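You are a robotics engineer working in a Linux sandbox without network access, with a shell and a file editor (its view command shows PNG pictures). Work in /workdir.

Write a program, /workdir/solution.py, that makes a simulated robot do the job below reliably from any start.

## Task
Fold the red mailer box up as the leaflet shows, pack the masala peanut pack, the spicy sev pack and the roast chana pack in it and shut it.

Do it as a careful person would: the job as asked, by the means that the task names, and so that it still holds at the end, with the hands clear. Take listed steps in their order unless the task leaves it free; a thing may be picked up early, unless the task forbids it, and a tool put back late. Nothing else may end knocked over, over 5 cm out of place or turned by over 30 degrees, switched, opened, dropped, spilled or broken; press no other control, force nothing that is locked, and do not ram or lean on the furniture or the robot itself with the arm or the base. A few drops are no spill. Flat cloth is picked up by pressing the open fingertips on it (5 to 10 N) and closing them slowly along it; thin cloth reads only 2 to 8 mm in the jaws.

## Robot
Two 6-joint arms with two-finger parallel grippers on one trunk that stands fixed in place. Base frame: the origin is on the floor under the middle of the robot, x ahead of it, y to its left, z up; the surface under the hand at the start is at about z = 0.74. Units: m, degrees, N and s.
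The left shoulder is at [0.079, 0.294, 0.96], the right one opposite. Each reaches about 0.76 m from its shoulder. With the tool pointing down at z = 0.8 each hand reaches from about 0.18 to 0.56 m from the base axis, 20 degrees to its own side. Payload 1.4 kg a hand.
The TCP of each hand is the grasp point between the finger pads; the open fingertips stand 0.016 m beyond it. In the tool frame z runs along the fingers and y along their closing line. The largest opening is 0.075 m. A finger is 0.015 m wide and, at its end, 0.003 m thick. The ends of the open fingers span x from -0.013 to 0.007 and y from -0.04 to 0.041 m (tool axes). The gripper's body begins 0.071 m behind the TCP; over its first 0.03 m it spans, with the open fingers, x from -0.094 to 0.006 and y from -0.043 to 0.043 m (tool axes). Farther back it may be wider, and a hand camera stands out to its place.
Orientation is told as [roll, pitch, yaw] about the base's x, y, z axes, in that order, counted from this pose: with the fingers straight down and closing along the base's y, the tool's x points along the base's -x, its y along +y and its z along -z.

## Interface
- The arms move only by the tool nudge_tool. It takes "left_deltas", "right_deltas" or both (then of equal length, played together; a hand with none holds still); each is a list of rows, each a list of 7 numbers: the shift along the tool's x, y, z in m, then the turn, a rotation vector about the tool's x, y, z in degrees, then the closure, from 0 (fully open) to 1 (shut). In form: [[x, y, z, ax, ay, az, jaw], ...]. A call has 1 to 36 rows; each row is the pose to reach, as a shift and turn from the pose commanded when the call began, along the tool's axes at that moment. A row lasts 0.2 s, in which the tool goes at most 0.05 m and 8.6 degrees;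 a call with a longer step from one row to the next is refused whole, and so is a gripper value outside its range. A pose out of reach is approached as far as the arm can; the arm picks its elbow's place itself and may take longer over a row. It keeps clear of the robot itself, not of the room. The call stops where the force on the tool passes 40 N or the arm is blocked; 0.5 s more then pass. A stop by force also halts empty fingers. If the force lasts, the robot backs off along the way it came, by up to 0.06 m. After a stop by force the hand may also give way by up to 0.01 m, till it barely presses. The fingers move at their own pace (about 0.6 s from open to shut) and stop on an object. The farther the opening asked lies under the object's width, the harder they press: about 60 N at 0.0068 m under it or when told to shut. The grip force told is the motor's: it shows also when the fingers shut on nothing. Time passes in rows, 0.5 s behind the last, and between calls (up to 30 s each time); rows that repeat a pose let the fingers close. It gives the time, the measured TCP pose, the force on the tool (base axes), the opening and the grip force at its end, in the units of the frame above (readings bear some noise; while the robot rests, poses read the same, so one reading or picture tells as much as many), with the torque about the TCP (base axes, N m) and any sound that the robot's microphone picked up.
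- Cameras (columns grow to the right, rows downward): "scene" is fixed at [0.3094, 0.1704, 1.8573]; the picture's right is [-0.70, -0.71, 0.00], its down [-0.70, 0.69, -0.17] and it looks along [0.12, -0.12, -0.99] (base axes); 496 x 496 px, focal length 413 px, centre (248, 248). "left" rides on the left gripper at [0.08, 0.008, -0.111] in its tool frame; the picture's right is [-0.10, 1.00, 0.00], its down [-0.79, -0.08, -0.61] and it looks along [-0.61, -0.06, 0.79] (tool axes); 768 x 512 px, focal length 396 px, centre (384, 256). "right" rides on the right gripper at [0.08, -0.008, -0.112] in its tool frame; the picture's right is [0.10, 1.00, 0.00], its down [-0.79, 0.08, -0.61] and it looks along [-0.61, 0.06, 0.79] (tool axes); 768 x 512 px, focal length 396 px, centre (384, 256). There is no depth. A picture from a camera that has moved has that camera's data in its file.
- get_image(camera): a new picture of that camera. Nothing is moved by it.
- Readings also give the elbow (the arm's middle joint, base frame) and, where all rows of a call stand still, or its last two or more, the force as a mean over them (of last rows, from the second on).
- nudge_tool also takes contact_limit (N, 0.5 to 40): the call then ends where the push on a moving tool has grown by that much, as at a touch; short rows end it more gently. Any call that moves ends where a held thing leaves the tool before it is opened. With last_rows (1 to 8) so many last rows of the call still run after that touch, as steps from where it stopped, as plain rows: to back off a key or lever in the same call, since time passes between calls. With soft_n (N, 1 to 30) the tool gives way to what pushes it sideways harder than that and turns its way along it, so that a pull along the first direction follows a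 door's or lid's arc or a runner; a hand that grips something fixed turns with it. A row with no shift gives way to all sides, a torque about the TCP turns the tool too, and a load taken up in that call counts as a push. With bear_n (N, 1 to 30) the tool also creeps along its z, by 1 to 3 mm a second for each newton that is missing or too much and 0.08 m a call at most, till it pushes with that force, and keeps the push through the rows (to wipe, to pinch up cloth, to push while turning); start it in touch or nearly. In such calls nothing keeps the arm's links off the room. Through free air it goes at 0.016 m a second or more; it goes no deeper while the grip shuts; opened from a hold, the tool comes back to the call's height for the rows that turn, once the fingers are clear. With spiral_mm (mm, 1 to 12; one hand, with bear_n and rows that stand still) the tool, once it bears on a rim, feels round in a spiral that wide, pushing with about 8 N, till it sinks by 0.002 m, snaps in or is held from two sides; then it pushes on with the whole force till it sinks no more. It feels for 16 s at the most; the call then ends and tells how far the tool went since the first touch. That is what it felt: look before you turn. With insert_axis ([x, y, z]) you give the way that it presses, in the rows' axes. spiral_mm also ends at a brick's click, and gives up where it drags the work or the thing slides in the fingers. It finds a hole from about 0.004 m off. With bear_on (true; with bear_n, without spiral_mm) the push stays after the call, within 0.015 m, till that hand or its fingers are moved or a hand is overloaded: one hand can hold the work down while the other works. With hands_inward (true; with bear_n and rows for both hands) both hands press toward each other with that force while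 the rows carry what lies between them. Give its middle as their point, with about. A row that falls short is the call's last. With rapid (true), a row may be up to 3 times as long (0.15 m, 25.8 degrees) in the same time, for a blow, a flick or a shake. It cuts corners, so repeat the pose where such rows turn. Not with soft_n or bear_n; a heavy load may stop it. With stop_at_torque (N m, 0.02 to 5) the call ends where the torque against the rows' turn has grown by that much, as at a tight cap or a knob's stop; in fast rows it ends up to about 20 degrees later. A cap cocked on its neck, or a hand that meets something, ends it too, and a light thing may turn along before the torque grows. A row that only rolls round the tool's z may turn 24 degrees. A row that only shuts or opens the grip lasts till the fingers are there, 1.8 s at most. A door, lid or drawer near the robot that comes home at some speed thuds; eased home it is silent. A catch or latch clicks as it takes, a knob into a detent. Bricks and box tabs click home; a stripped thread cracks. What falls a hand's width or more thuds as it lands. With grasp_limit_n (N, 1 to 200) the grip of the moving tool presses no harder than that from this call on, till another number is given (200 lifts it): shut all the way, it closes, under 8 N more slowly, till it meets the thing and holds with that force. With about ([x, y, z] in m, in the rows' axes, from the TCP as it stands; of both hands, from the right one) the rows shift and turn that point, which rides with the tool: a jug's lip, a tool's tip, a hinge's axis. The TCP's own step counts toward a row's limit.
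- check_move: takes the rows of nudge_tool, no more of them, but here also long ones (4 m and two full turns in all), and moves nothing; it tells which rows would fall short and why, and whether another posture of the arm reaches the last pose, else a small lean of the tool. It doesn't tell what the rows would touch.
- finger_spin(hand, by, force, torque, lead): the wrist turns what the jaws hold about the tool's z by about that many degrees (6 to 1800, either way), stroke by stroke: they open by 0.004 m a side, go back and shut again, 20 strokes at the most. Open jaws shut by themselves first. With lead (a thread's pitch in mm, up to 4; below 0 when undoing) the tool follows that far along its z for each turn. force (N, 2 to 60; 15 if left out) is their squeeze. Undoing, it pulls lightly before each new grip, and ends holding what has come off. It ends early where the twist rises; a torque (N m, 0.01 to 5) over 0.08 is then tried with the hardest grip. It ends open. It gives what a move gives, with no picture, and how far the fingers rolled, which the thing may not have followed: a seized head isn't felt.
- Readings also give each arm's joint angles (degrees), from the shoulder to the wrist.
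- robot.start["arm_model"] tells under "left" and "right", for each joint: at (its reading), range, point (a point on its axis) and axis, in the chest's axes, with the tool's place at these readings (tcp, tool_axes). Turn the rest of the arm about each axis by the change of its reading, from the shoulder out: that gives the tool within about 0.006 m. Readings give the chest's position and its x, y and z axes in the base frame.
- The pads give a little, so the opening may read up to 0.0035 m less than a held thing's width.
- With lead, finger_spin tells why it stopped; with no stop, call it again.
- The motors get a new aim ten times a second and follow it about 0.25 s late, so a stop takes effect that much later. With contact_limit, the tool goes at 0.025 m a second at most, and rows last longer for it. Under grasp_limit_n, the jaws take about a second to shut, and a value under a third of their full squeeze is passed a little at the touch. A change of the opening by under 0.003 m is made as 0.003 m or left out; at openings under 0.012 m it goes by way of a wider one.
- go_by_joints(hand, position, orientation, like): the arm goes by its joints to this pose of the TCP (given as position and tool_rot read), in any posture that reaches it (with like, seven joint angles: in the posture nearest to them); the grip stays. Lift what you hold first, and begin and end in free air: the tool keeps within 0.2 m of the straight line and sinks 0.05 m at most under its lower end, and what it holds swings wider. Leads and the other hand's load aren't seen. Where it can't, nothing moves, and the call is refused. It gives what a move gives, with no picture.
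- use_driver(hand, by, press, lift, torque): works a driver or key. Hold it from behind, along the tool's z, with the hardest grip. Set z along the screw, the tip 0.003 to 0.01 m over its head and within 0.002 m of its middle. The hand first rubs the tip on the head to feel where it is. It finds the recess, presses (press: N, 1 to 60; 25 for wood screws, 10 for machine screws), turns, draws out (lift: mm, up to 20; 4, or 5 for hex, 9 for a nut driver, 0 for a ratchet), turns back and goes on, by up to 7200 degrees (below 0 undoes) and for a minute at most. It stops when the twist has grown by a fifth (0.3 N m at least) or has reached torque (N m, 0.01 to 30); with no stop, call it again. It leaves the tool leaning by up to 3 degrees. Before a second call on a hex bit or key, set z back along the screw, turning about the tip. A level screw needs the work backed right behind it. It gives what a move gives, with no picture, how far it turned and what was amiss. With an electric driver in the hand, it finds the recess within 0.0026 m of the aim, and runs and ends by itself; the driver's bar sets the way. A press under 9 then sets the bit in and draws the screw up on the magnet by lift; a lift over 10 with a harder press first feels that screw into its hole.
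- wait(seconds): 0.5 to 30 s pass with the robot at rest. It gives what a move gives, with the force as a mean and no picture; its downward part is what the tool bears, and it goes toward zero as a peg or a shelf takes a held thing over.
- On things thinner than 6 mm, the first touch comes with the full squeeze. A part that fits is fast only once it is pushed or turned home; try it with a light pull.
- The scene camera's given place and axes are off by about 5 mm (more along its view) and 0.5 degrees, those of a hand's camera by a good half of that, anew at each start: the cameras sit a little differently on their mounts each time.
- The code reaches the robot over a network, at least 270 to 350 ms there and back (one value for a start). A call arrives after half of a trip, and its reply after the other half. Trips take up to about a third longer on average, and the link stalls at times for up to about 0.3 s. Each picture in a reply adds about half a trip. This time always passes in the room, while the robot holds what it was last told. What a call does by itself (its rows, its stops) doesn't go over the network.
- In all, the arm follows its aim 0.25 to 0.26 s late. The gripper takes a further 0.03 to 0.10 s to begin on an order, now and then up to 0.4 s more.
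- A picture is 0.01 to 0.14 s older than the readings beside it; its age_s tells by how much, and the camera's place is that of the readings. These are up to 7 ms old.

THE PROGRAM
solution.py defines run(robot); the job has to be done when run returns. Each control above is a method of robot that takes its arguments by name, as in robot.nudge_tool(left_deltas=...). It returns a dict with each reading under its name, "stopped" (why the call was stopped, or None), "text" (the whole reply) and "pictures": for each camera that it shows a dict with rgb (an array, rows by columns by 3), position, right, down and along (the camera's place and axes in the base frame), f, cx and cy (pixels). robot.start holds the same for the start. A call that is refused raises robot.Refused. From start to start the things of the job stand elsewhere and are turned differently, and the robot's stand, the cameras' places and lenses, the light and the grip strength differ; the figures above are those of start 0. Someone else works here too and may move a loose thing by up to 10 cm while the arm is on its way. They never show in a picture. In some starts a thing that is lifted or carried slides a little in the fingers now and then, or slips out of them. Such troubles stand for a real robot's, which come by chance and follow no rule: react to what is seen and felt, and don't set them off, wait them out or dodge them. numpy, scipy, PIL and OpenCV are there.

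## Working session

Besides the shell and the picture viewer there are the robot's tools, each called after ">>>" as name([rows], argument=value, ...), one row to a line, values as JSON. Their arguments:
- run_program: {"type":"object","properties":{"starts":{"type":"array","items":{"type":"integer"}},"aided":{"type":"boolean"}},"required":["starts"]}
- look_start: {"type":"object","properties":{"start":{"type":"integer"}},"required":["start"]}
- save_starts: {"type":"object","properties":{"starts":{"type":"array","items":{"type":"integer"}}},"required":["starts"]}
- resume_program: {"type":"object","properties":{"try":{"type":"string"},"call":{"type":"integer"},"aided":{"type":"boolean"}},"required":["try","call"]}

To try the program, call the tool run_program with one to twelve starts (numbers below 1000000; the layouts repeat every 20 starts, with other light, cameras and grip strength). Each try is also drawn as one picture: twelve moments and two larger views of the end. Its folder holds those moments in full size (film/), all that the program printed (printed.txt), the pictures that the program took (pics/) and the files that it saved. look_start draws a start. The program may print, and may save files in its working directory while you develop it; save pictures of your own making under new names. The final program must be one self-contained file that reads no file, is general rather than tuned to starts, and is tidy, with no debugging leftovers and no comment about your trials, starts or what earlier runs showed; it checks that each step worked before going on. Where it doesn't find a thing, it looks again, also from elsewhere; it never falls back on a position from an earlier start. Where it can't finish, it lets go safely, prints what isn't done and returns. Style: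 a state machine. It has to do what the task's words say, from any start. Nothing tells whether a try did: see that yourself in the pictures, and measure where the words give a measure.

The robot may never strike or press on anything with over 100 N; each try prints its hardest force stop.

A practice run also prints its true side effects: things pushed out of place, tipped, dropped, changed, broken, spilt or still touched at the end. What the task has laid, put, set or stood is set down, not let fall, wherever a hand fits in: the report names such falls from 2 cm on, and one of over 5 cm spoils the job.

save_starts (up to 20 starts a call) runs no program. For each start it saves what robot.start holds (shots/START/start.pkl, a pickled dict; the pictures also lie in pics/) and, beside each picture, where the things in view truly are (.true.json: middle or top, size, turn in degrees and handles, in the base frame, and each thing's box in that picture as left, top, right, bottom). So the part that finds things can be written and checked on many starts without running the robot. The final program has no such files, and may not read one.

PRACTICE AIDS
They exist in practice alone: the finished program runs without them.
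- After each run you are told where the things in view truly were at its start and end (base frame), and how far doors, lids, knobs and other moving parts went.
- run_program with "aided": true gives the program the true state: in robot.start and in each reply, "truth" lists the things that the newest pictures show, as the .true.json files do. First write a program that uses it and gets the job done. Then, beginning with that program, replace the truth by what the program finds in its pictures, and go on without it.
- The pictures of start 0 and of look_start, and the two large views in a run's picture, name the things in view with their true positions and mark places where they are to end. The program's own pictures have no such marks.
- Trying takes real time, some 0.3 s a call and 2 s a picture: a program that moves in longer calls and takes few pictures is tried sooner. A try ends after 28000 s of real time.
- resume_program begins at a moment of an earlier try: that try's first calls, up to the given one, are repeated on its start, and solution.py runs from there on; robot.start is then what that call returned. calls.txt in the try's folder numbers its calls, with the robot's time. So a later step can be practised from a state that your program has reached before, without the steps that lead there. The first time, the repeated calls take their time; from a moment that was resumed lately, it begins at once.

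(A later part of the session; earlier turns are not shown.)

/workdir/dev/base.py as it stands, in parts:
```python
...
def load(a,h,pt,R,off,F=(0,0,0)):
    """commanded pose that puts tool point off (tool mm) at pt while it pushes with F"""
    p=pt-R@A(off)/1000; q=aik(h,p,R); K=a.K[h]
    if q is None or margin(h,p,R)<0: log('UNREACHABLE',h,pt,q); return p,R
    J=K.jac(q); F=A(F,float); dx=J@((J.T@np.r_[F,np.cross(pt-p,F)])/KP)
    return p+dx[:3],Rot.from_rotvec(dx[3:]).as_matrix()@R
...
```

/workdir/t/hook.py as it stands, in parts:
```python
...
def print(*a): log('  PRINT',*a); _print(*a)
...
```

>>> run_program(starts=[106,107,108,109,110,111])

```text
start 106: the program ran to its end; ended at 901 s after 473 calls; force stops 0; side effects: none; picture: runs/142_start106/film.png
truly, at the start (base frame, m): red mailer box middle [0.41, 0.153, 0.741], turned -103.0 degrees; masala peanut pack middle [0.377, -0.155, 0.757], turned -93.0 degrees; red mailer box inside top [0.414, 0.152, 0.743], turned -103.0 degrees; spicy sev pack middle [0.453, -0.156, 0.757], turned -90.0 degrees; roast chana pack middle [0.529, -0.156, 0.757], turned -87.0 degrees; red mailer box right front ear middle [0.299, 0.06, 0.741], turned to -0.0 degrees (shut 90.0, open 0.0); red mailer box front wall middle [0.324, 0.172, 0.741], turned to 0.0 degrees (shut 90.0, open 0.0); red mailer box right outer wall middle [0.382, 0.03, 0.741], turned to -0.0 degrees (shut 90.0, open 0.0); red mailer box right wall top middle [0.374, -0.005, 0.741], turned to 0.0 degrees (shut 90.0, open 0.0); red mailer box right inner wall middle [0.367, -0.04, 0.741], turned to 0.0 degrees (shut 90.0, open 0.0); red mailer box right back ear middle [0.47, 0.021, 0.741], turned to 0.0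 degrees (shut 90.0, open 0.0); red mailer box back wall middle [0.497, 0.133, 0.741], turned to -0.0 degrees (shut 90.0, open 0.0); red mailer box left front ear middle [0.35, 0.284, 0.741], turned to -0.0 degrees (shut 90.0, open 0.0); red mailer box left outer wall middle [0.438, 0.275, 0.741], turned to -0.0 degrees (shut 90.0, open 0.0); red mailer box left wall top middle [0.446, 0.31, 0.741], turned to 0.0 degrees (shut 90.0, open 0.0); red mailer box left back ear middle [0.521, 0.245, 0.741], turned to 0.0 degrees (shut 90.0, open 0.0)
truly, at the end (base frame, m): red mailer box middle [0.415, 0.065, 0.741], turned -64.0 degrees; pack tray middle [0.453, -0.156, 0.747], turned -90.0 degrees; red mailer box right wall top middle [0.454, -0.015, 0.807], turned to 81.0 degrees (shut 90.0, open 0.0); red mailer box right outer wall middle [0.456, -0.018, 0.774], turned to 89.6 degrees (shut 90.0, open 0.0); red mailer box right inner wall middle [0.453, -0.012, 0.776], turned to 98.3 degrees (shut 90.0, open 0.0); red mailer box right lid wing middle [0.451, -0.006, 0.78], turned to 94.3 degrees (shut 90.0, open 0.0); red mailer box front wall middle [0.363, 0.04, 0.774], turned to 89.2 degrees (shut 90.0, open 0.0); red mailer box tuck flap middle [0.366, 0.042, 0.773], turned to 88.4 degrees (shut 90.0, open 0.0); red mailer box lid middle [0.415, 0.066, 0.804], turned to 91.2 degrees (shut 90.0, open 0.0); red mailer box left wall top middle [0.375, 0.146, 0.807], turned to 81.7 degrees (shut 90.0, open 0.0); red mailer box left outer wall middle [0.373, 0.149, 0.774], turned to 89.6 degrees (shut 90.0, open 0.0); red mailer box left inner wall middle [0.376, 0.143, 0.776], turned to 97.6 degrees (shut 90.0, open 0.0); red mailer box left lid wing middle [0.38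, 0.139, 0.78], turned to 92.4 degrees (shut 90.0, open 0.0); red mailer box back wall middle [0.465, 0.09, 0.774], turned to 91.2 degrees (shut 90.0, open 0.0)
truly, parts that move: red mailer box right front ear turns from 90 (shut) to 0 (open) degrees: -0 at the start, -43.8 to 166.1 on the way, 89.5 at the end; red mailer box front wall turns from 90 (shut) to 0 (open) degrees: 0 at the start, 0 to 151.5 on the way, 89.2 at the end; red mailer box right outer wall turns from 90 (shut) to 0 (open) degrees: -0 at the start, -0 to 90.4 on the way, 89.6 at the end; red mailer box right wall top turns from 90 (shut) to 0 (open) degrees: 0 at the start, 0 to 98.4 on the way, 81 at the end; red mailer box right inner wall turns from 90 (shut) to 0 (open) degrees: 0 at the start, 0 to 108.4 on the way, 98.3 at the end; red mailer box right back ear turns from 90 (shut) to 0 (open) degrees: 0 at the start, -72.8 to 169.1 on the way, 89.5 at the end; red mailer box back wall turns from 90 (shut) to 0 (open) degrees: -0 at the start, -0 to 159.7 on the way, 91.2 at the end; red mailer box left front ear turns from 90 (shut) to 0 (open) degrees: -0 at the start, -43.8 to 162.5 on the way, 89.5 at the end
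The box is folded, packed and shut.

start 107: the program ran to its end; ended at 983 s after 500 calls; force stops 0; side effects: none; picture: runs/142_start107/film.png
truly, at the start (base frame, m): red mailer box middle [0.391, 0.178, 0.741], turned -72.0 degrees; masala peanut pack middle [0.331, -0.153, 0.757], turned -117.0 degrees; red mailer box inside top [0.395, 0.18, 0.743], turned -72.0 degrees; spicy sev pack middle [0.401, -0.184, 0.757], turned -114.0 degrees; roast chana pack middle [0.47, -0.215, 0.757], turned -111.0 degrees; red mailer box front wall middle [0.306, 0.151, 0.741], turned to 0.0 degrees (shut 90.0, open 0.0); red mailer box right front ear middle [0.343, 0.042, 0.741], turned to -0.0 degrees (shut 90.0, open 0.0); pack tray middle [0.401, -0.184, 0.747], turned -114.0 degrees; red mailer box left front ear middle [0.272, 0.261, 0.741], turned to -0.0 degrees (shut 90.0, open 0.0); red mailer box right outer wall middle [0.43, 0.059, 0.741], turned to -0.0 degrees (shut 90.0, open 0.0); red mailer box left outer wall middle [0.352, 0.298, 0.741], turned to -0.0 degrees (shut 90.0, open 0.0); red mailer box right wall top middle [0.441, 0.024, 0.741], turned to 0.0 degrees (shut 90.0, open 0.0); red mailer box back wall middle [0.476, 0.206, 0.741], turned to -0.0 degrees (shut 90.0, open 0.0); red mailer box left wall top middle [0.341, 0.333, 0.741], turned to 0.0 degrees (shut 90.0, open 0.0); red mailer box right inner wall middle [0.451, -0.009, 0.741], turned to 0.0 degrees (shut 90.0, open 0.0); red mailer box right back ear middle [0.51, 0.096, 0.741], turned to 0.0 degrees (shut 90.0, open 0.0)
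truly, at the end (base frame, m): red mailer box middle [0.415, 0.065, 0.741], turned -64.0 degrees; pack tray middle [0.401, -0.184, 0.747], turned -114.0 degrees; red mailer box right wall top middle [0.455, -0.016, 0.807], turned to 81.2 degrees (shut 90.0, open 0.0); red mailer box right outer wall middle [0.456, -0.019, 0.774], turned to 89.6 degrees (shut 90.0, open 0.0); red mailer box right inner wall middle [0.453, -0.013, 0.776], turned to 98.1 degrees (shut 90.0, open 0.0); red mailer box front wall middle [0.364, 0.04, 0.774], turned to 89.2 degrees (shut 90.0, open 0.0); red mailer box tuck flap middle [0.367, 0.041, 0.773], turned to 88.4 degrees (shut 90.0, open 0.0); red mailer box left wall top middle [0.376, 0.146, 0.807], turned to 81.5 degrees (shut 90.0, open 0.0); red mailer box lid middle [0.416, 0.065, 0.804], turned to 91.2 degrees (shut 90.0, open 0.0); red mailer box left outer wall middle [0.375, 0.149, 0.774], turned to 89.6 degrees (shut 90.0, open 0.0); red mailer box left inner wall middle [0.378, 0.143, 0.776], turned to 97.8 degrees (shut 90.0, open 0.0); red mailer box left lid wing middle [0.381, 0.138, 0.78], turned to 92.4 degrees (shut 90.0, open 0.0); red mailer box back wall middle [0.466, 0.089, 0.774], turned to 91.1 degrees (shut 90.0, open 0.0)
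truly, parts that move: red mailer box front wall turns from 90 (shut) to 0 (open) degrees: 0 at the start, 0 to 160.5 on the way, 89.2 at the end; red mailer box right front ear turns from 90 (shut) to 0 (open) degrees: -0 at the start, -75.4 to 168.6 on the way, 89.5 at the end; red mailer box left front ear turns from 90 (shut) to 0 (open) degrees: -0 at the start, -75.4 to 165.6 on the way, 89.5 at the end; red mailer box right outer wall turns from 90 (shut) to 0 (open) degrees: -0 at the start, -0 to 90.4 on the way, 89.6 at the end; red mailer box left outer wall turns from 90 (shut) to 0 (open) degrees: -0 at the start, -0 to 90.4 on the way, 89.6 at the end; red mailer box right wall top turns from 90 (shut) to 0 (open) degrees: 0 at the start, 0 to 98.6 on the way, 81.2 at the end; red mailer box back wall turns from 90 (shut) to 0 (open) degrees: -0 at the start, -0 to 160.2 on the way, 91.1 at the end; red mailer box left wall top turns from 90 (shut) to 0 (open) degrees: 0 at the start, -0.1 to 97.5 on the way, 81.5 at the end
The box is folded, packed and shut.

start 108: the program ran to its end; ended at 906 s after 476 calls; force stops 0; side effects: none; picture: runs/142_start108/film.png
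truly, at the start (base frame, m): red mailer box middle [0.362, 0.205, 0.741], turned -72.0 degrees; masala peanut pack middle [0.357, -0.185, 0.757], turned -97.0 degrees; red mailer box inside top [0.366, 0.207, 0.743], turned -72.0 degrees; spicy sev pack middle [0.433, -0.19, 0.757], turned -94.0 degrees; roast chana pack middle [0.509, -0.195, 0.757], turned -91.0 degrees; red mailer box right front ear middle [0.314, 0.069, 0.741], turned to -0.0 degrees (shut 90.0, open 0.0); red mailer box front wall middle [0.277, 0.178, 0.741], turned to 0.0 degrees (shut 90.0, open 0.0); red mailer box right outer wall middle [0.401, 0.086, 0.741], turned to -0.0 degrees (shut 90.0, open 0.0); red mailer box right wall top middle [0.412, 0.052, 0.741], turned to 0.0 degrees (shut 90.0, open 0.0); red mailer box right inner wall middle [0.423, 0.018, 0.741], turned to 0.0 degrees (shut 90.0, open 0.0); pack tray middle [0.433, -0.19, 0.747], turned -94.0 degrees; red mailer box right back ear middle [0.481, 0.124, 0.741], turned to 0.0 degrees (shut 90.0, open 0.0); red mailer box back wall middle [0.446, 0.233, 0.741], turned to -0.0 degrees (shut 90.0, open 0.0); red mailer box left front ear middle [0.243, 0.287, 0.741], turned to -0.0 degrees (shut 90.0, open 0.0); red mailer box left outer wall middle [0.322, 0.325, 0.741], turned to -0.0 degrees (shut 90.0, open 0.0); red mailer box left wall top middle [0.311, 0.359, 0.741], turned to 0.0 degrees (shut 90.0, open 0.0)
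truly, at the end (base frame, m): red mailer box middle [0.424, 0.064, 0.741], turned -64.0 degrees; pack tray middle [0.433, -0.19, 0.747], turned -94.0 degrees; red mailer box right wall top middle [0.464, -0.017, 0.807], turned to 81.1 degrees (shut 90.0, open 0.0); red mailer box right outer wall middle [0.465, -0.02, 0.774], turned to 89.6 degrees (shut 90.0, open 0.0); red mailer box right lid wing middle [0.461, -0.009, 0.78], turned to 90.9 degrees (shut 90.0, open 0.0); red mailer box right inner wall middle [0.462, -0.013, 0.776], turned to 98.2 degrees (shut 90.0, open 0.0); red mailer box front wall middle [0.373, 0.04, 0.774], turned to 89.2 degrees (shut 90.0, open 0.0); red mailer box tuck flap middle [0.376, 0.041, 0.773], turned to 88.4 degrees (shut 90.0, open 0.0); red mailer box lid middle [0.425, 0.065, 0.804], turned to 91.2 degrees (shut 90.0, open 0.0); red mailer box left wall top middle [0.385, 0.146, 0.807], turned to 80.5 degrees (shut 90.0, open 0.0); red mailer box left outer wall middle [0.384, 0.149, 0.774], turned to 89.6 degrees (shut 90.0, open 0.0); red mailer box left inner wall middle [0.387, 0.142, 0.776], turned to 98.8 degrees (shut 90.0, open 0.0); red mailer box left lid wing middle [0.39, 0.139, 0.78], turned to 89.3 degrees (shut 90.0, open 0.0); red mailer box back wall middle [0.475, 0.089, 0.774], turned to 91.2 degrees (shut 90.0, open 0.0)
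truly, parts that move: red mailer box right front ear turns from 90 (shut) to 0 (open) degrees: -0 at the start, -35.3 to 164.5 on the way, 89.5 at the end; red mailer box front wall turns from 90 (shut) to 0 (open) degrees: 0 at the start, -0.2 to 149.2 on the way, 89.2 at the end; red mailer box right outer wall turns from 90 (shut) to 0 (open) degrees: -0 at the start, -0 to 90.4 on the way, 89.6 at the end; red mailer box right wall top turns from 90 (shut) to 0 (open) degrees: 0 at the start, 0 to 98.1 on the way, 81.1 at the end; red mailer box right inner wall turns from 90 (shut) to 0 (open) degrees: 0 at the start, 0 to 105.9 on the way, 98.2 at the end; red mailer box right back ear turns from 90 (shut) to 0 (open) degrees: 0 at the start, -75.1 to 169.4 on the way, 89.5 at the end; red mailer box back wall turns from 90 (shut) to 0 (open) degrees: -0 at the start, -0 to 160.4 on the way, 91.2 at the end; red mailer box left front ear turns from 90 (shut) to 0 (open) degrees: -0 at the start, -35.3 to 163.3 on the way, 89.5 at the end
The box is folded, packed and shut.

start 109: the program ran to its end; ended at 905 s after 469 calls; force stops 0; side effects: none; picture: runs/142_start109/film.png
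truly, at the start (base frame, m): red mailer box middle [0.394, 0.195, 0.741], turned -77.0 degrees; masala peanut pack middle [0.349, -0.173, 0.757], turned -79.0 degrees; red mailer box inside top [0.398, 0.196, 0.743], turned -77.0 degrees; spicy sev pack middle [0.422, -0.155, 0.757], turned -76.0 degrees; roast chana pack middle [0.496, -0.136, 0.757], turned -73.0 degrees; pack tray middle [0.422, -0.155, 0.747], turned -76.0 degrees; red mailer box front wall middle [0.307, 0.176, 0.741], turned to 0.0 degrees (shut 90.0, open 0.0); red mailer box right inner wall middle [0.437, 0.003, 0.741], turned to 0.0 degrees (shut 90.0, open 0.0); red mailer box left front ear middle [0.283, 0.288, 0.741], turned to -0.0 degrees (shut 90.0, open 0.0); red mailer box right front ear middle [0.334, 0.064, 0.741], turned to -0.0 degrees (shut 90.0, open 0.0); red mailer box right wall top middle [0.43, 0.037, 0.741], turned to 0.0 degrees (shut 90.0, open 0.0); red mailer box left outer wall middle [0.366, 0.318, 0.741], turned to -0.0 degrees (shut 90.0, open 0.0); red mailer box right outer wall middle [0.422, 0.072, 0.741], turned to -0.0 degrees (shut 90.0, open 0.0); red mailer box left wall top middle [0.358, 0.353, 0.741], turned to 0.0 degrees (shut 90.0, open 0.0); red mailer box back wall middle [0.481, 0.215, 0.741], turned to -0.0 degrees (shut 90.0, open 0.0); red mailer box left inner wall middle [0.351, 0.388, 0.741], turned to 0.0 degrees (shut 90.0, open 0.0)
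truly, at the end (base frame, m): red mailer box middle [0.426, 0.064, 0.741], turned -63.0 degrees; pack tray middle [0.423, -0.154, 0.747], turned -76.0 degrees; red mailer box right wall top middle [0.467, -0.016, 0.807], turned to 81.2 degrees (shut 90.0, open 0.0); red mailer box right outer wall middle [0.469, -0.019, 0.774], turned to 89.6 degrees (shut 90.0, open 0.0); red mailer box right inner wall middle [0.465, -0.013, 0.776], turned to 98.1 degrees (shut 90.0, open 0.0); red mailer box right lid wing middle [0.464, -0.007, 0.78], turned to 93.7 degrees (shut 90.0, open 0.0); red mailer box front wall middle [0.375, 0.037, 0.774], turned to 89.2 degrees (shut 90.0, open 0.0); red mailer box tuck flap middle [0.378, 0.039, 0.773], turned to 88.4 degrees (shut 90.0, open 0.0); red mailer box lid middle [0.426, 0.064, 0.804], turned to 91.2 degrees (shut 90.0, open 0.0); red mailer box left wall top middle [0.384, 0.144, 0.807], turned to 81.5 degrees (shut 90.0, open 0.0); red mailer box left outer wall middle [0.382, 0.147, 0.774], turned to 89.6 degrees (shut 90.0, open 0.0); red mailer box left inner wall middle [0.386, 0.14, 0.776], turned to 97.8 degrees (shut 90.0, open 0.0); red mailer box left lid wing middle [0.389, 0.136, 0.78], turned to 91.3 degrees (shut 90.0, open 0.0); red mailer box back wall middle [0.475, 0.089, 0.774], turned to 91.1 degrees (shut 90.0, open 0.0)
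truly, parts that move: red mailer box front wall turns from 90 (shut) to 0 (open) degrees: 0 at the start, -0.1 to 153.1 on the way, 89.2 at the end; red mailer box right inner wall turns from 90 (shut) to 0 (open) degrees: 0 at the start, 0 to 108.3 on the way, 98.1 at the end; red mailer box left front ear turns from 90 (shut) to 0 (open) degrees: -0 at the start, -49 to 164.1 on the way, 89.5 at the end; red mailer box right front ear turns from 90 (shut) to 0 (open) degrees: -0 at the start, -49 to 160.6 on the way, 89.5 at the end; red mailer box right wall top turns from 90 (shut) to 0 (open) degrees: 0 at the start, 0 to 98.5 on the way, 81.2 at the end; red mailer box left outer wall turns from 90 (shut) to 0 (open) degrees: -0 at the start, -0 to 90.4 on the way, 89.6 at the end; red mailer box right outer wall turns from 90 (shut) to 0 (open) degrees: -0 at the start, -0 to 90.4 on the way, 89.6 at the end; red mailer box left wall top turns from 90 (shut) to 0 (open) degrees: 0 at the start, 0 to 97.6 on the way, 81.5 at the end
The box is folded, packed and shut.

start 110: the program ran to its end; ended at 1002 s after 534 calls; force stops 0; side effects: none; picture: runs/142_start110/film.png
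truly, at the start (base frame, m): red mailer box middle [0.404, 0.214, 0.741], turned -123.0 degrees; masala peanut pack middle [0.332, -0.206, 0.757], turned -82.0 degrees; red mailer box inside top [0.407, 0.212, 0.743], turned -123.0 degrees; spicy sev pack middle [0.407, -0.191, 0.757], turned -79.0 degrees; roast chana pack middle [0.481, -0.176, 0.757], turned -76.0 degrees; red mailer box front wall middle [0.329, 0.262, 0.741], turned to 0.0 degrees (shut 90.0, open 0.0); red mailer box right front ear middle [0.267, 0.166, 0.741], turned to -0.0 degrees (shut 90.0, open 0.0); red mailer box right outer wall middle [0.335, 0.108, 0.741], turned to -0.0 degrees (shut 90.0, open 0.0); red mailer box right wall top middle [0.315, 0.078, 0.741], turned to 0.0 degrees (shut 90.0, open 0.0); red mailer box back wall middle [0.478, 0.165, 0.741], turned to -0.0 degrees (shut 90.0, open 0.0); red mailer box right back ear middle [0.414, 0.07, 0.741], turned to 0.0 degrees (shut 90.0, open 0.0); red mailer box right inner wall middle [0.296, 0.049, 0.741], turned to 0.0 degrees (shut 90.0, open 0.0); red mailer box left front ear middle [0.393, 0.358, 0.741], turned to -0.0 degrees (shut 90.0, open 0.0); red mailer box left outer wall middle [0.473, 0.319, 0.741], turned to -0.0 degrees (shut 90.0, open 0.0); red mailer box left back ear middle [0.54, 0.262, 0.741], turned to 0.0 degrees (shut 90.0, open 0.0); red mailer box left wall top middle [0.492, 0.349, 0.741], turned to 0.0 degrees (shut 90.0, open 0.0)
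truly, at the end (base frame, m): red mailer box middle [0.426, 0.049, 0.741], turned -65.0 degrees; pack tray middle [0.407, -0.191, 0.747], turned -79.0 degrees; red mailer box right wall top middle [0.464, -0.033, 0.807], turned to 81.0 degrees (shut 90.0, open 0.0); red mailer box right outer wall middle [0.465, -0.036, 0.774], turned to 89.6 degrees (shut 90.0, open 0.0); red mailer box right inner wall middle [0.462, -0.03, 0.776], turned to 98.3 degrees (shut 90.0, open 0.0); red mailer box right lid wing middle [0.461, -0.024, 0.78], turned to 93.4 degrees (shut 90.0, open 0.0); red mailer box front wall middle [0.374, 0.025, 0.774], turned to 89.2 degrees (shut 90.0, open 0.0); red mailer box tuck flap middle [0.377, 0.026, 0.773], turned to 88.4 degrees (shut 90.0, open 0.0); red mailer box lid middle [0.426, 0.049, 0.804], turned to 91.2 degrees (shut 90.0, open 0.0); red mailer box left wall top middle [0.388, 0.13, 0.807], turned to 81.5 degrees (shut 90.0, open 0.0); red mailer box left outer wall middle [0.387, 0.133, 0.774], turned to 89.6 degrees (shut 90.0, open 0.0); red mailer box left inner wall middle [0.39, 0.127, 0.776], turned to 97.8 degrees (shut 90.0, open 0.0); red mailer box left lid wing middle [0.393, 0.124, 0.78], turned to 89.6 degrees (shut 90.0, open 0.0); red mailer box back wall middle [0.477, 0.072, 0.774], turned to 91.1 degrees (shut 90.0, open 0.0)
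truly, parts that move: red mailer box front wall turns from 90 (shut) to 0 (open) degrees: 0 at the start, 0 to 161.1 on the way, 89.2 at the end; red mailer box right front ear turns from 90 (shut) to 0 (open) degrees: -0 at the start, -77.3 to 167.7 on the way, 89.5 at the end; red mailer box right outer wall turns from 90 (shut) to 0 (open) degrees: -0 at the start, -0 to 90.4 on the way, 89.6 at the end; red mailer box right wall top turns from 90 (shut) to 0 (open) degrees: 0 at the start, 0 to 98.2 on the way, 81 at the end; red mailer box back wall turns from 90 (shut) to 0 (open) degrees: -0 at the start, -0 to 157.8 on the way, 91.1 at the end; red mailer box right back ear turns from 90 (shut) to 0 (open) degrees: 0 at the start, -68.7 to 164.5 on the way, 89.5 at the end; red mailer box right inner wall turns from 90 (shut) to 0 (open) degrees: 0 at the start, 0 to 111 on the way, 98.3 at the end; red mailer box left front ear turns from 90 (shut) to 0 (open) degrees: -0 at the start, -77.3 to 163.4 on the way, 89.5 at the end
Trouble while trying to pack the spicy sev pack: stopped in row 5 (right hand): the held thing left the tool; the commanded pose is now the measured one
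The box is folded, packed and shut.

start 111: the program ran to its end; ended at 1032 s after 547 calls; force stops 1, the hardest at 40 N; side effects: none; picture: runs/142_start111/film.png
truly, at the start (base frame, m): red mailer box middle [0.419, 0.224, 0.741], turned -64.0 degrees; masala peanut pack middle [0.362, -0.146, 0.757], turned -105.0 degrees; red mailer box inside top [0.423, 0.226, 0.743], turned -64.0 degrees; spicy sev pack middle [0.436, -0.162, 0.757], turned -102.0 degrees; roast chana pack middle [0.51, -0.178, 0.757], turned -99.0 degrees; red mailer box front wall middle [0.34, 0.185, 0.741], turned to 0.0 degrees (shut 90.0, open 0.0); red mailer box left front ear middle [0.29, 0.288, 0.741], turned to -0.0 degrees (shut 90.0, open 0.0); red mailer box left outer wall middle [0.364, 0.337, 0.741], turned to -0.0 degrees (shut 90.0, open 0.0); red mailer box right front ear middle [0.391, 0.082, 0.741], turned to -0.0 degrees (shut 90.0, open 0.0); red mailer box left wall top middle [0.348, 0.369, 0.741], turned to 0.0 degrees (shut 90.0, open 0.0); red mailer box right outer wall middle [0.475, 0.111, 0.741], turned to -0.0 degrees (shut 90.0, open 0.0); red mailer box back wall middle [0.499, 0.263, 0.741], turned to -0.0 degrees (shut 90.0, open 0.0); red mailer box left back ear middle [0.447, 0.366, 0.741], turned to 0.0 degrees (shut 90.0, open 0.0); red mailer box left inner wall middle [0.332, 0.401, 0.741], turned to 0.0 degrees (shut 90.0, open 0.0); red mailer box right wall top middle [0.491, 0.079, 0.741], turned to 0.0 degrees (shut 90.0, open 0.0); red mailer box right back ear middle [0.549, 0.159, 0.741], turned to 0.0 degrees (shut 90.0, open 0.0)
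truly, at the end (base frame, m): red mailer box middle [0.419, 0.072, 0.741], turned -66.0 degrees; pack tray middle [0.436, -0.162, 0.747], turned -102.0 degrees; red mailer box right wall top middle [0.456, -0.01, 0.807], turned to 81.2 degrees (shut 90.0, open 0.0); red mailer box right outer wall middle [0.458, -0.013, 0.774], turned to 89.6 degrees (shut 90.0, open 0.0); red mailer box right inner wall middle [0.455, -0.007, 0.776], turned to 98.1 degrees (shut 90.0, open 0.0); red mailer box left wall top middle [0.381, 0.154, 0.807], turned to 82.8 degrees (shut 90.0, open 0.0); red mailer box front wall middle [0.367, 0.048, 0.774], turned to 89.2 degrees (shut 90.0, open 0.0); red mailer box tuck flap middle [0.37, 0.05, 0.773], turned to 88.4 degrees (shut 90.0, open 0.0); red mailer box left outer wall middle [0.38, 0.157, 0.774], turned to 89.6 degrees (shut 90.0, open 0.0); red mailer box lid middle [0.419, 0.072, 0.804], turned to 91.2 degrees (shut 90.0, open 0.0); red mailer box left inner wall middle [0.383, 0.151, 0.775], turned to 96.5 degrees (shut 90.0, open 0.0); red mailer box left lid wing middle [0.386, 0.147, 0.78], turned to 89.1 degrees (shut 90.0, open 0.0); red mailer box back wall middle [0.47, 0.095, 0.774], turned to 91.1 degrees (shut 90.0, open 0.0)
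truly, parts that move: red mailer box front wall turns from 90 (shut) to 0 (open) degrees: 0 at the start, 0 to 160.7 on the way, 89.2 at the end; red mailer box left front ear turns from 90 (shut) to 0 (open) degrees: -0 at the start, -76.1 to 161.2 on the way, 89.5 at the end; red mailer box left outer wall turns from 90 (shut) to 0 (open) degrees: -0 at the start, -0 to 90.4 on the way, 89.6 at the end; red mailer box right front ear turns from 90 (shut) to 0 (open) degrees: -0 at the start, -76.1 to 167 on the way, 89.5 at the end; red mailer box left wall top turns from 90 (shut) to 0 (open) degrees: 0 at the start, 0 to 98.3 on the way, 82.8 at the end; red mailer box right outer wall turns from 90 (shut) to 0 (open) degrees: -0 at the start, -0 to 90.4 on the way, 89.6 at the end; red mailer box back wall turns from 90 (shut) to 0 (open) degrees: -0 at the start, -0 to 160.3 on the way, 91.1 at the end; red mailer box left back ear turns from 90 (shut) to 0 (open) degrees: 0 at the start, -74.7 to 171.9 on the way, 89.5 at the end
Trouble while trying to fold the front wall: stopped in row 11 (right hand): the force on the tool passed its limit at 40 N (the readings are from after the stop); the commanded pose is now the measured one
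The box is folded, packed and shut.
```

```bash
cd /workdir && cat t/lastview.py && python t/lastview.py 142
```

```text
"""lastview.py RUN..: the last scene picture with the lid open, and the last one of all, cropped round the box"""
import sys,glob,json,numpy as np,cv2
cols=[]
for run in sorted(r for a in sys.argv[1:] for r in glob.glob(f'/workdir/runs/{a}*')):
    F=sorted(glob.glob(run+'/pics/*_scene.png'),key=lambda f:int(f.split('/')[-1].split('_')[0])); ims=[]
    def crop(f):
        J=json.load(open(f[:-3]+'json')); d=(np.array([.42,.065,.78])-J['position']); z=d@J['along']
        u,v=int(J['cx']+J['f']*(d@J['right'])/z),int(J['cy']+J['f']*(d@J['down'])/z)
        return cv2.imread(f)[v-48:v+48,u-48:u+48]
    def green(im): b,g,r=im[26:70,26:70].astype(int).transpose(2,0,1); return ((g-np.maximum(r,b))>0.3*g+5).sum()
    opened=[c for c in map(crop,F[-14:]) if green(c)>40]
    col=np.vstack([cv2.resize(c,(288,288),interpolation=cv2.INTER_CUBIC) for c in (opened[-1],crop(F[-1]))])
    cv2.putText(col,run.split('/')[-1],(4,14),0,.5,(255,0,0),1); cols.append(col)
cv2.imwrite('/tmp/v.png',np.hstack(cols))Traceback (most recent call last):
  File "/workdir/t/lastview.py", line 12, in <module>
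    col=np.vstack([cv2.resize(c,(288,288),interpolation=cv2.INTER_CUBIC) for c in (opened[-1],crop(F[-1]))])
                                                                                   ~~~~~~^^^^
IndexError: list index out of range
```

View /tmp/v.png

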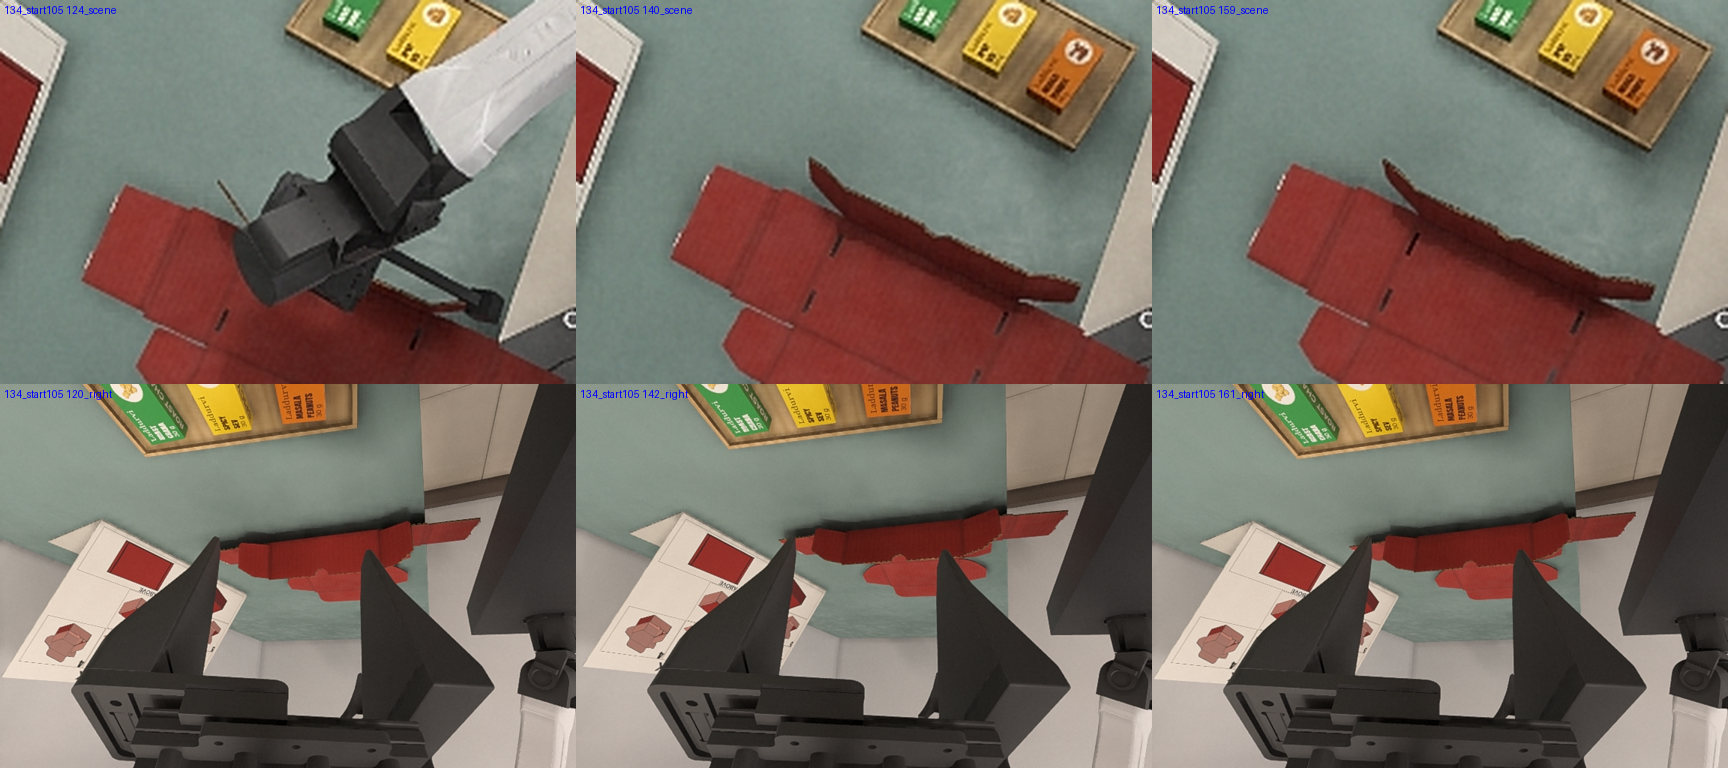

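```bash
cd /workdir && cat > t/lastview.py <<'E'
"""lastview.py RUN..: the last scene picture with the lid open, and the last one of all, cropped round the box"""
import sys,glob,json,numpy as np,cv2
cols=[]
for run in sorted(r for a in sys.argv[1:] for r in glob.glob(f'/workdir/runs/{a}*')):
    F=sorted(glob.glob(run+'/pics/*_scene.png'),key=lambda f:int(f.split('/')[-1].split('_')[0])); ims=[]
    def crop(f):
        J=json.load(open(f[:-3]+'json')); d=(np.array([.42,.065,.78])-J['position']); z=d@J['along']
        u,v=int(J['cx']+J['f']*(d@J['right'])/z),int(J['cy']+J['f']*(d@J['down'])/z)
        return cv2.imread(f)[v-48:v+48,u-48:u+48]
    def green(im):
        b,g,r=im[26:70,26:70].astype(int).transpose(2,0,1); return int(((g-np.maximum(r,b))>0.2*g+5).sum())
    def yellow(im):
        b,g,r=im[26:70,26:70].astype(int).transpose(2,0,1); return int(((g-b>0.45*g+10)&(g>0.7*r)&(r>=g)).sum())
    cr=[crop(f) for f in F[-16:]]
    print(run.split('/')[-1],[(green(c),yellow(c)) for c in cr])
    opened=[c for c in cr if green(c)>25 and yellow(c)>25] or cr[:1]
    col=np.vstack([cv2.resize(c,(288,288),interpolation=cv2.INTER_CUBIC) for c in (opened[-1],crop(F[-1]))])
    cv2.putText(col,run.split('/')[-1],(4,14),0,.5,(255,0,0),1); cols.append(col)
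cv2.imwrite('/tmp/v.png',np.hstack(cols))
E
python t/lastview.py 142
```

```text
142_start106 [(0, 0), (0, 0), (0, 0), (0, 0), (0, 0), (0, 0), (0, 0), (0, 181), (0, 18), (0, 140), (0, 17), (205, 183), (216, 196), (220, 197), (0, 0), (0, 0)]
142_start107 [(0, 0), (0, 0), (0, 0), (0, 0), (0, 0), (0, 0), (0, 0), (0, 155), (0, 68), (0, 109), (0, 40), (176, 148), (187, 153), (168, 152), (0, 0), (0, 0)]
142_start108 [(0, 0), (0, 0), (0, 0), (0, 0), (0, 0), (0, 0), (0, 0), (0, 194), (0, 0), (0, 116), (0, 0), (235, 139), (237, 142), (250, 125), (0, 0), (0, 0)]
142_start109 [(0, 0), (0, 0), (0, 0), (0, 0), (0, 0), (0, 0), (0, 3), (0, 174), (0, 194), (0, 139), (29, 56), (195, 165), (219, 179), (216, 180), (0, 0), (0, 0)]
142_start110 [(0, 0), (0, 0), (0, 0), (0, 0), (0, 0), (0, 0), (0, 0), (0, 307), (0, 120), (0, 225), (0, 0), (232, 238), (233, 251), (236, 244), (0, 0), (0, 0)]
142_start111 [(0, 0), (0, 0), (0, 0), (0, 0), (0, 184), (0, 17), (0, 95), (0, 0), (263, 118), (28, 7), (114, 67), (253, 206), (271, 210), (281, 210), (0, 0), (0, 0)]
```

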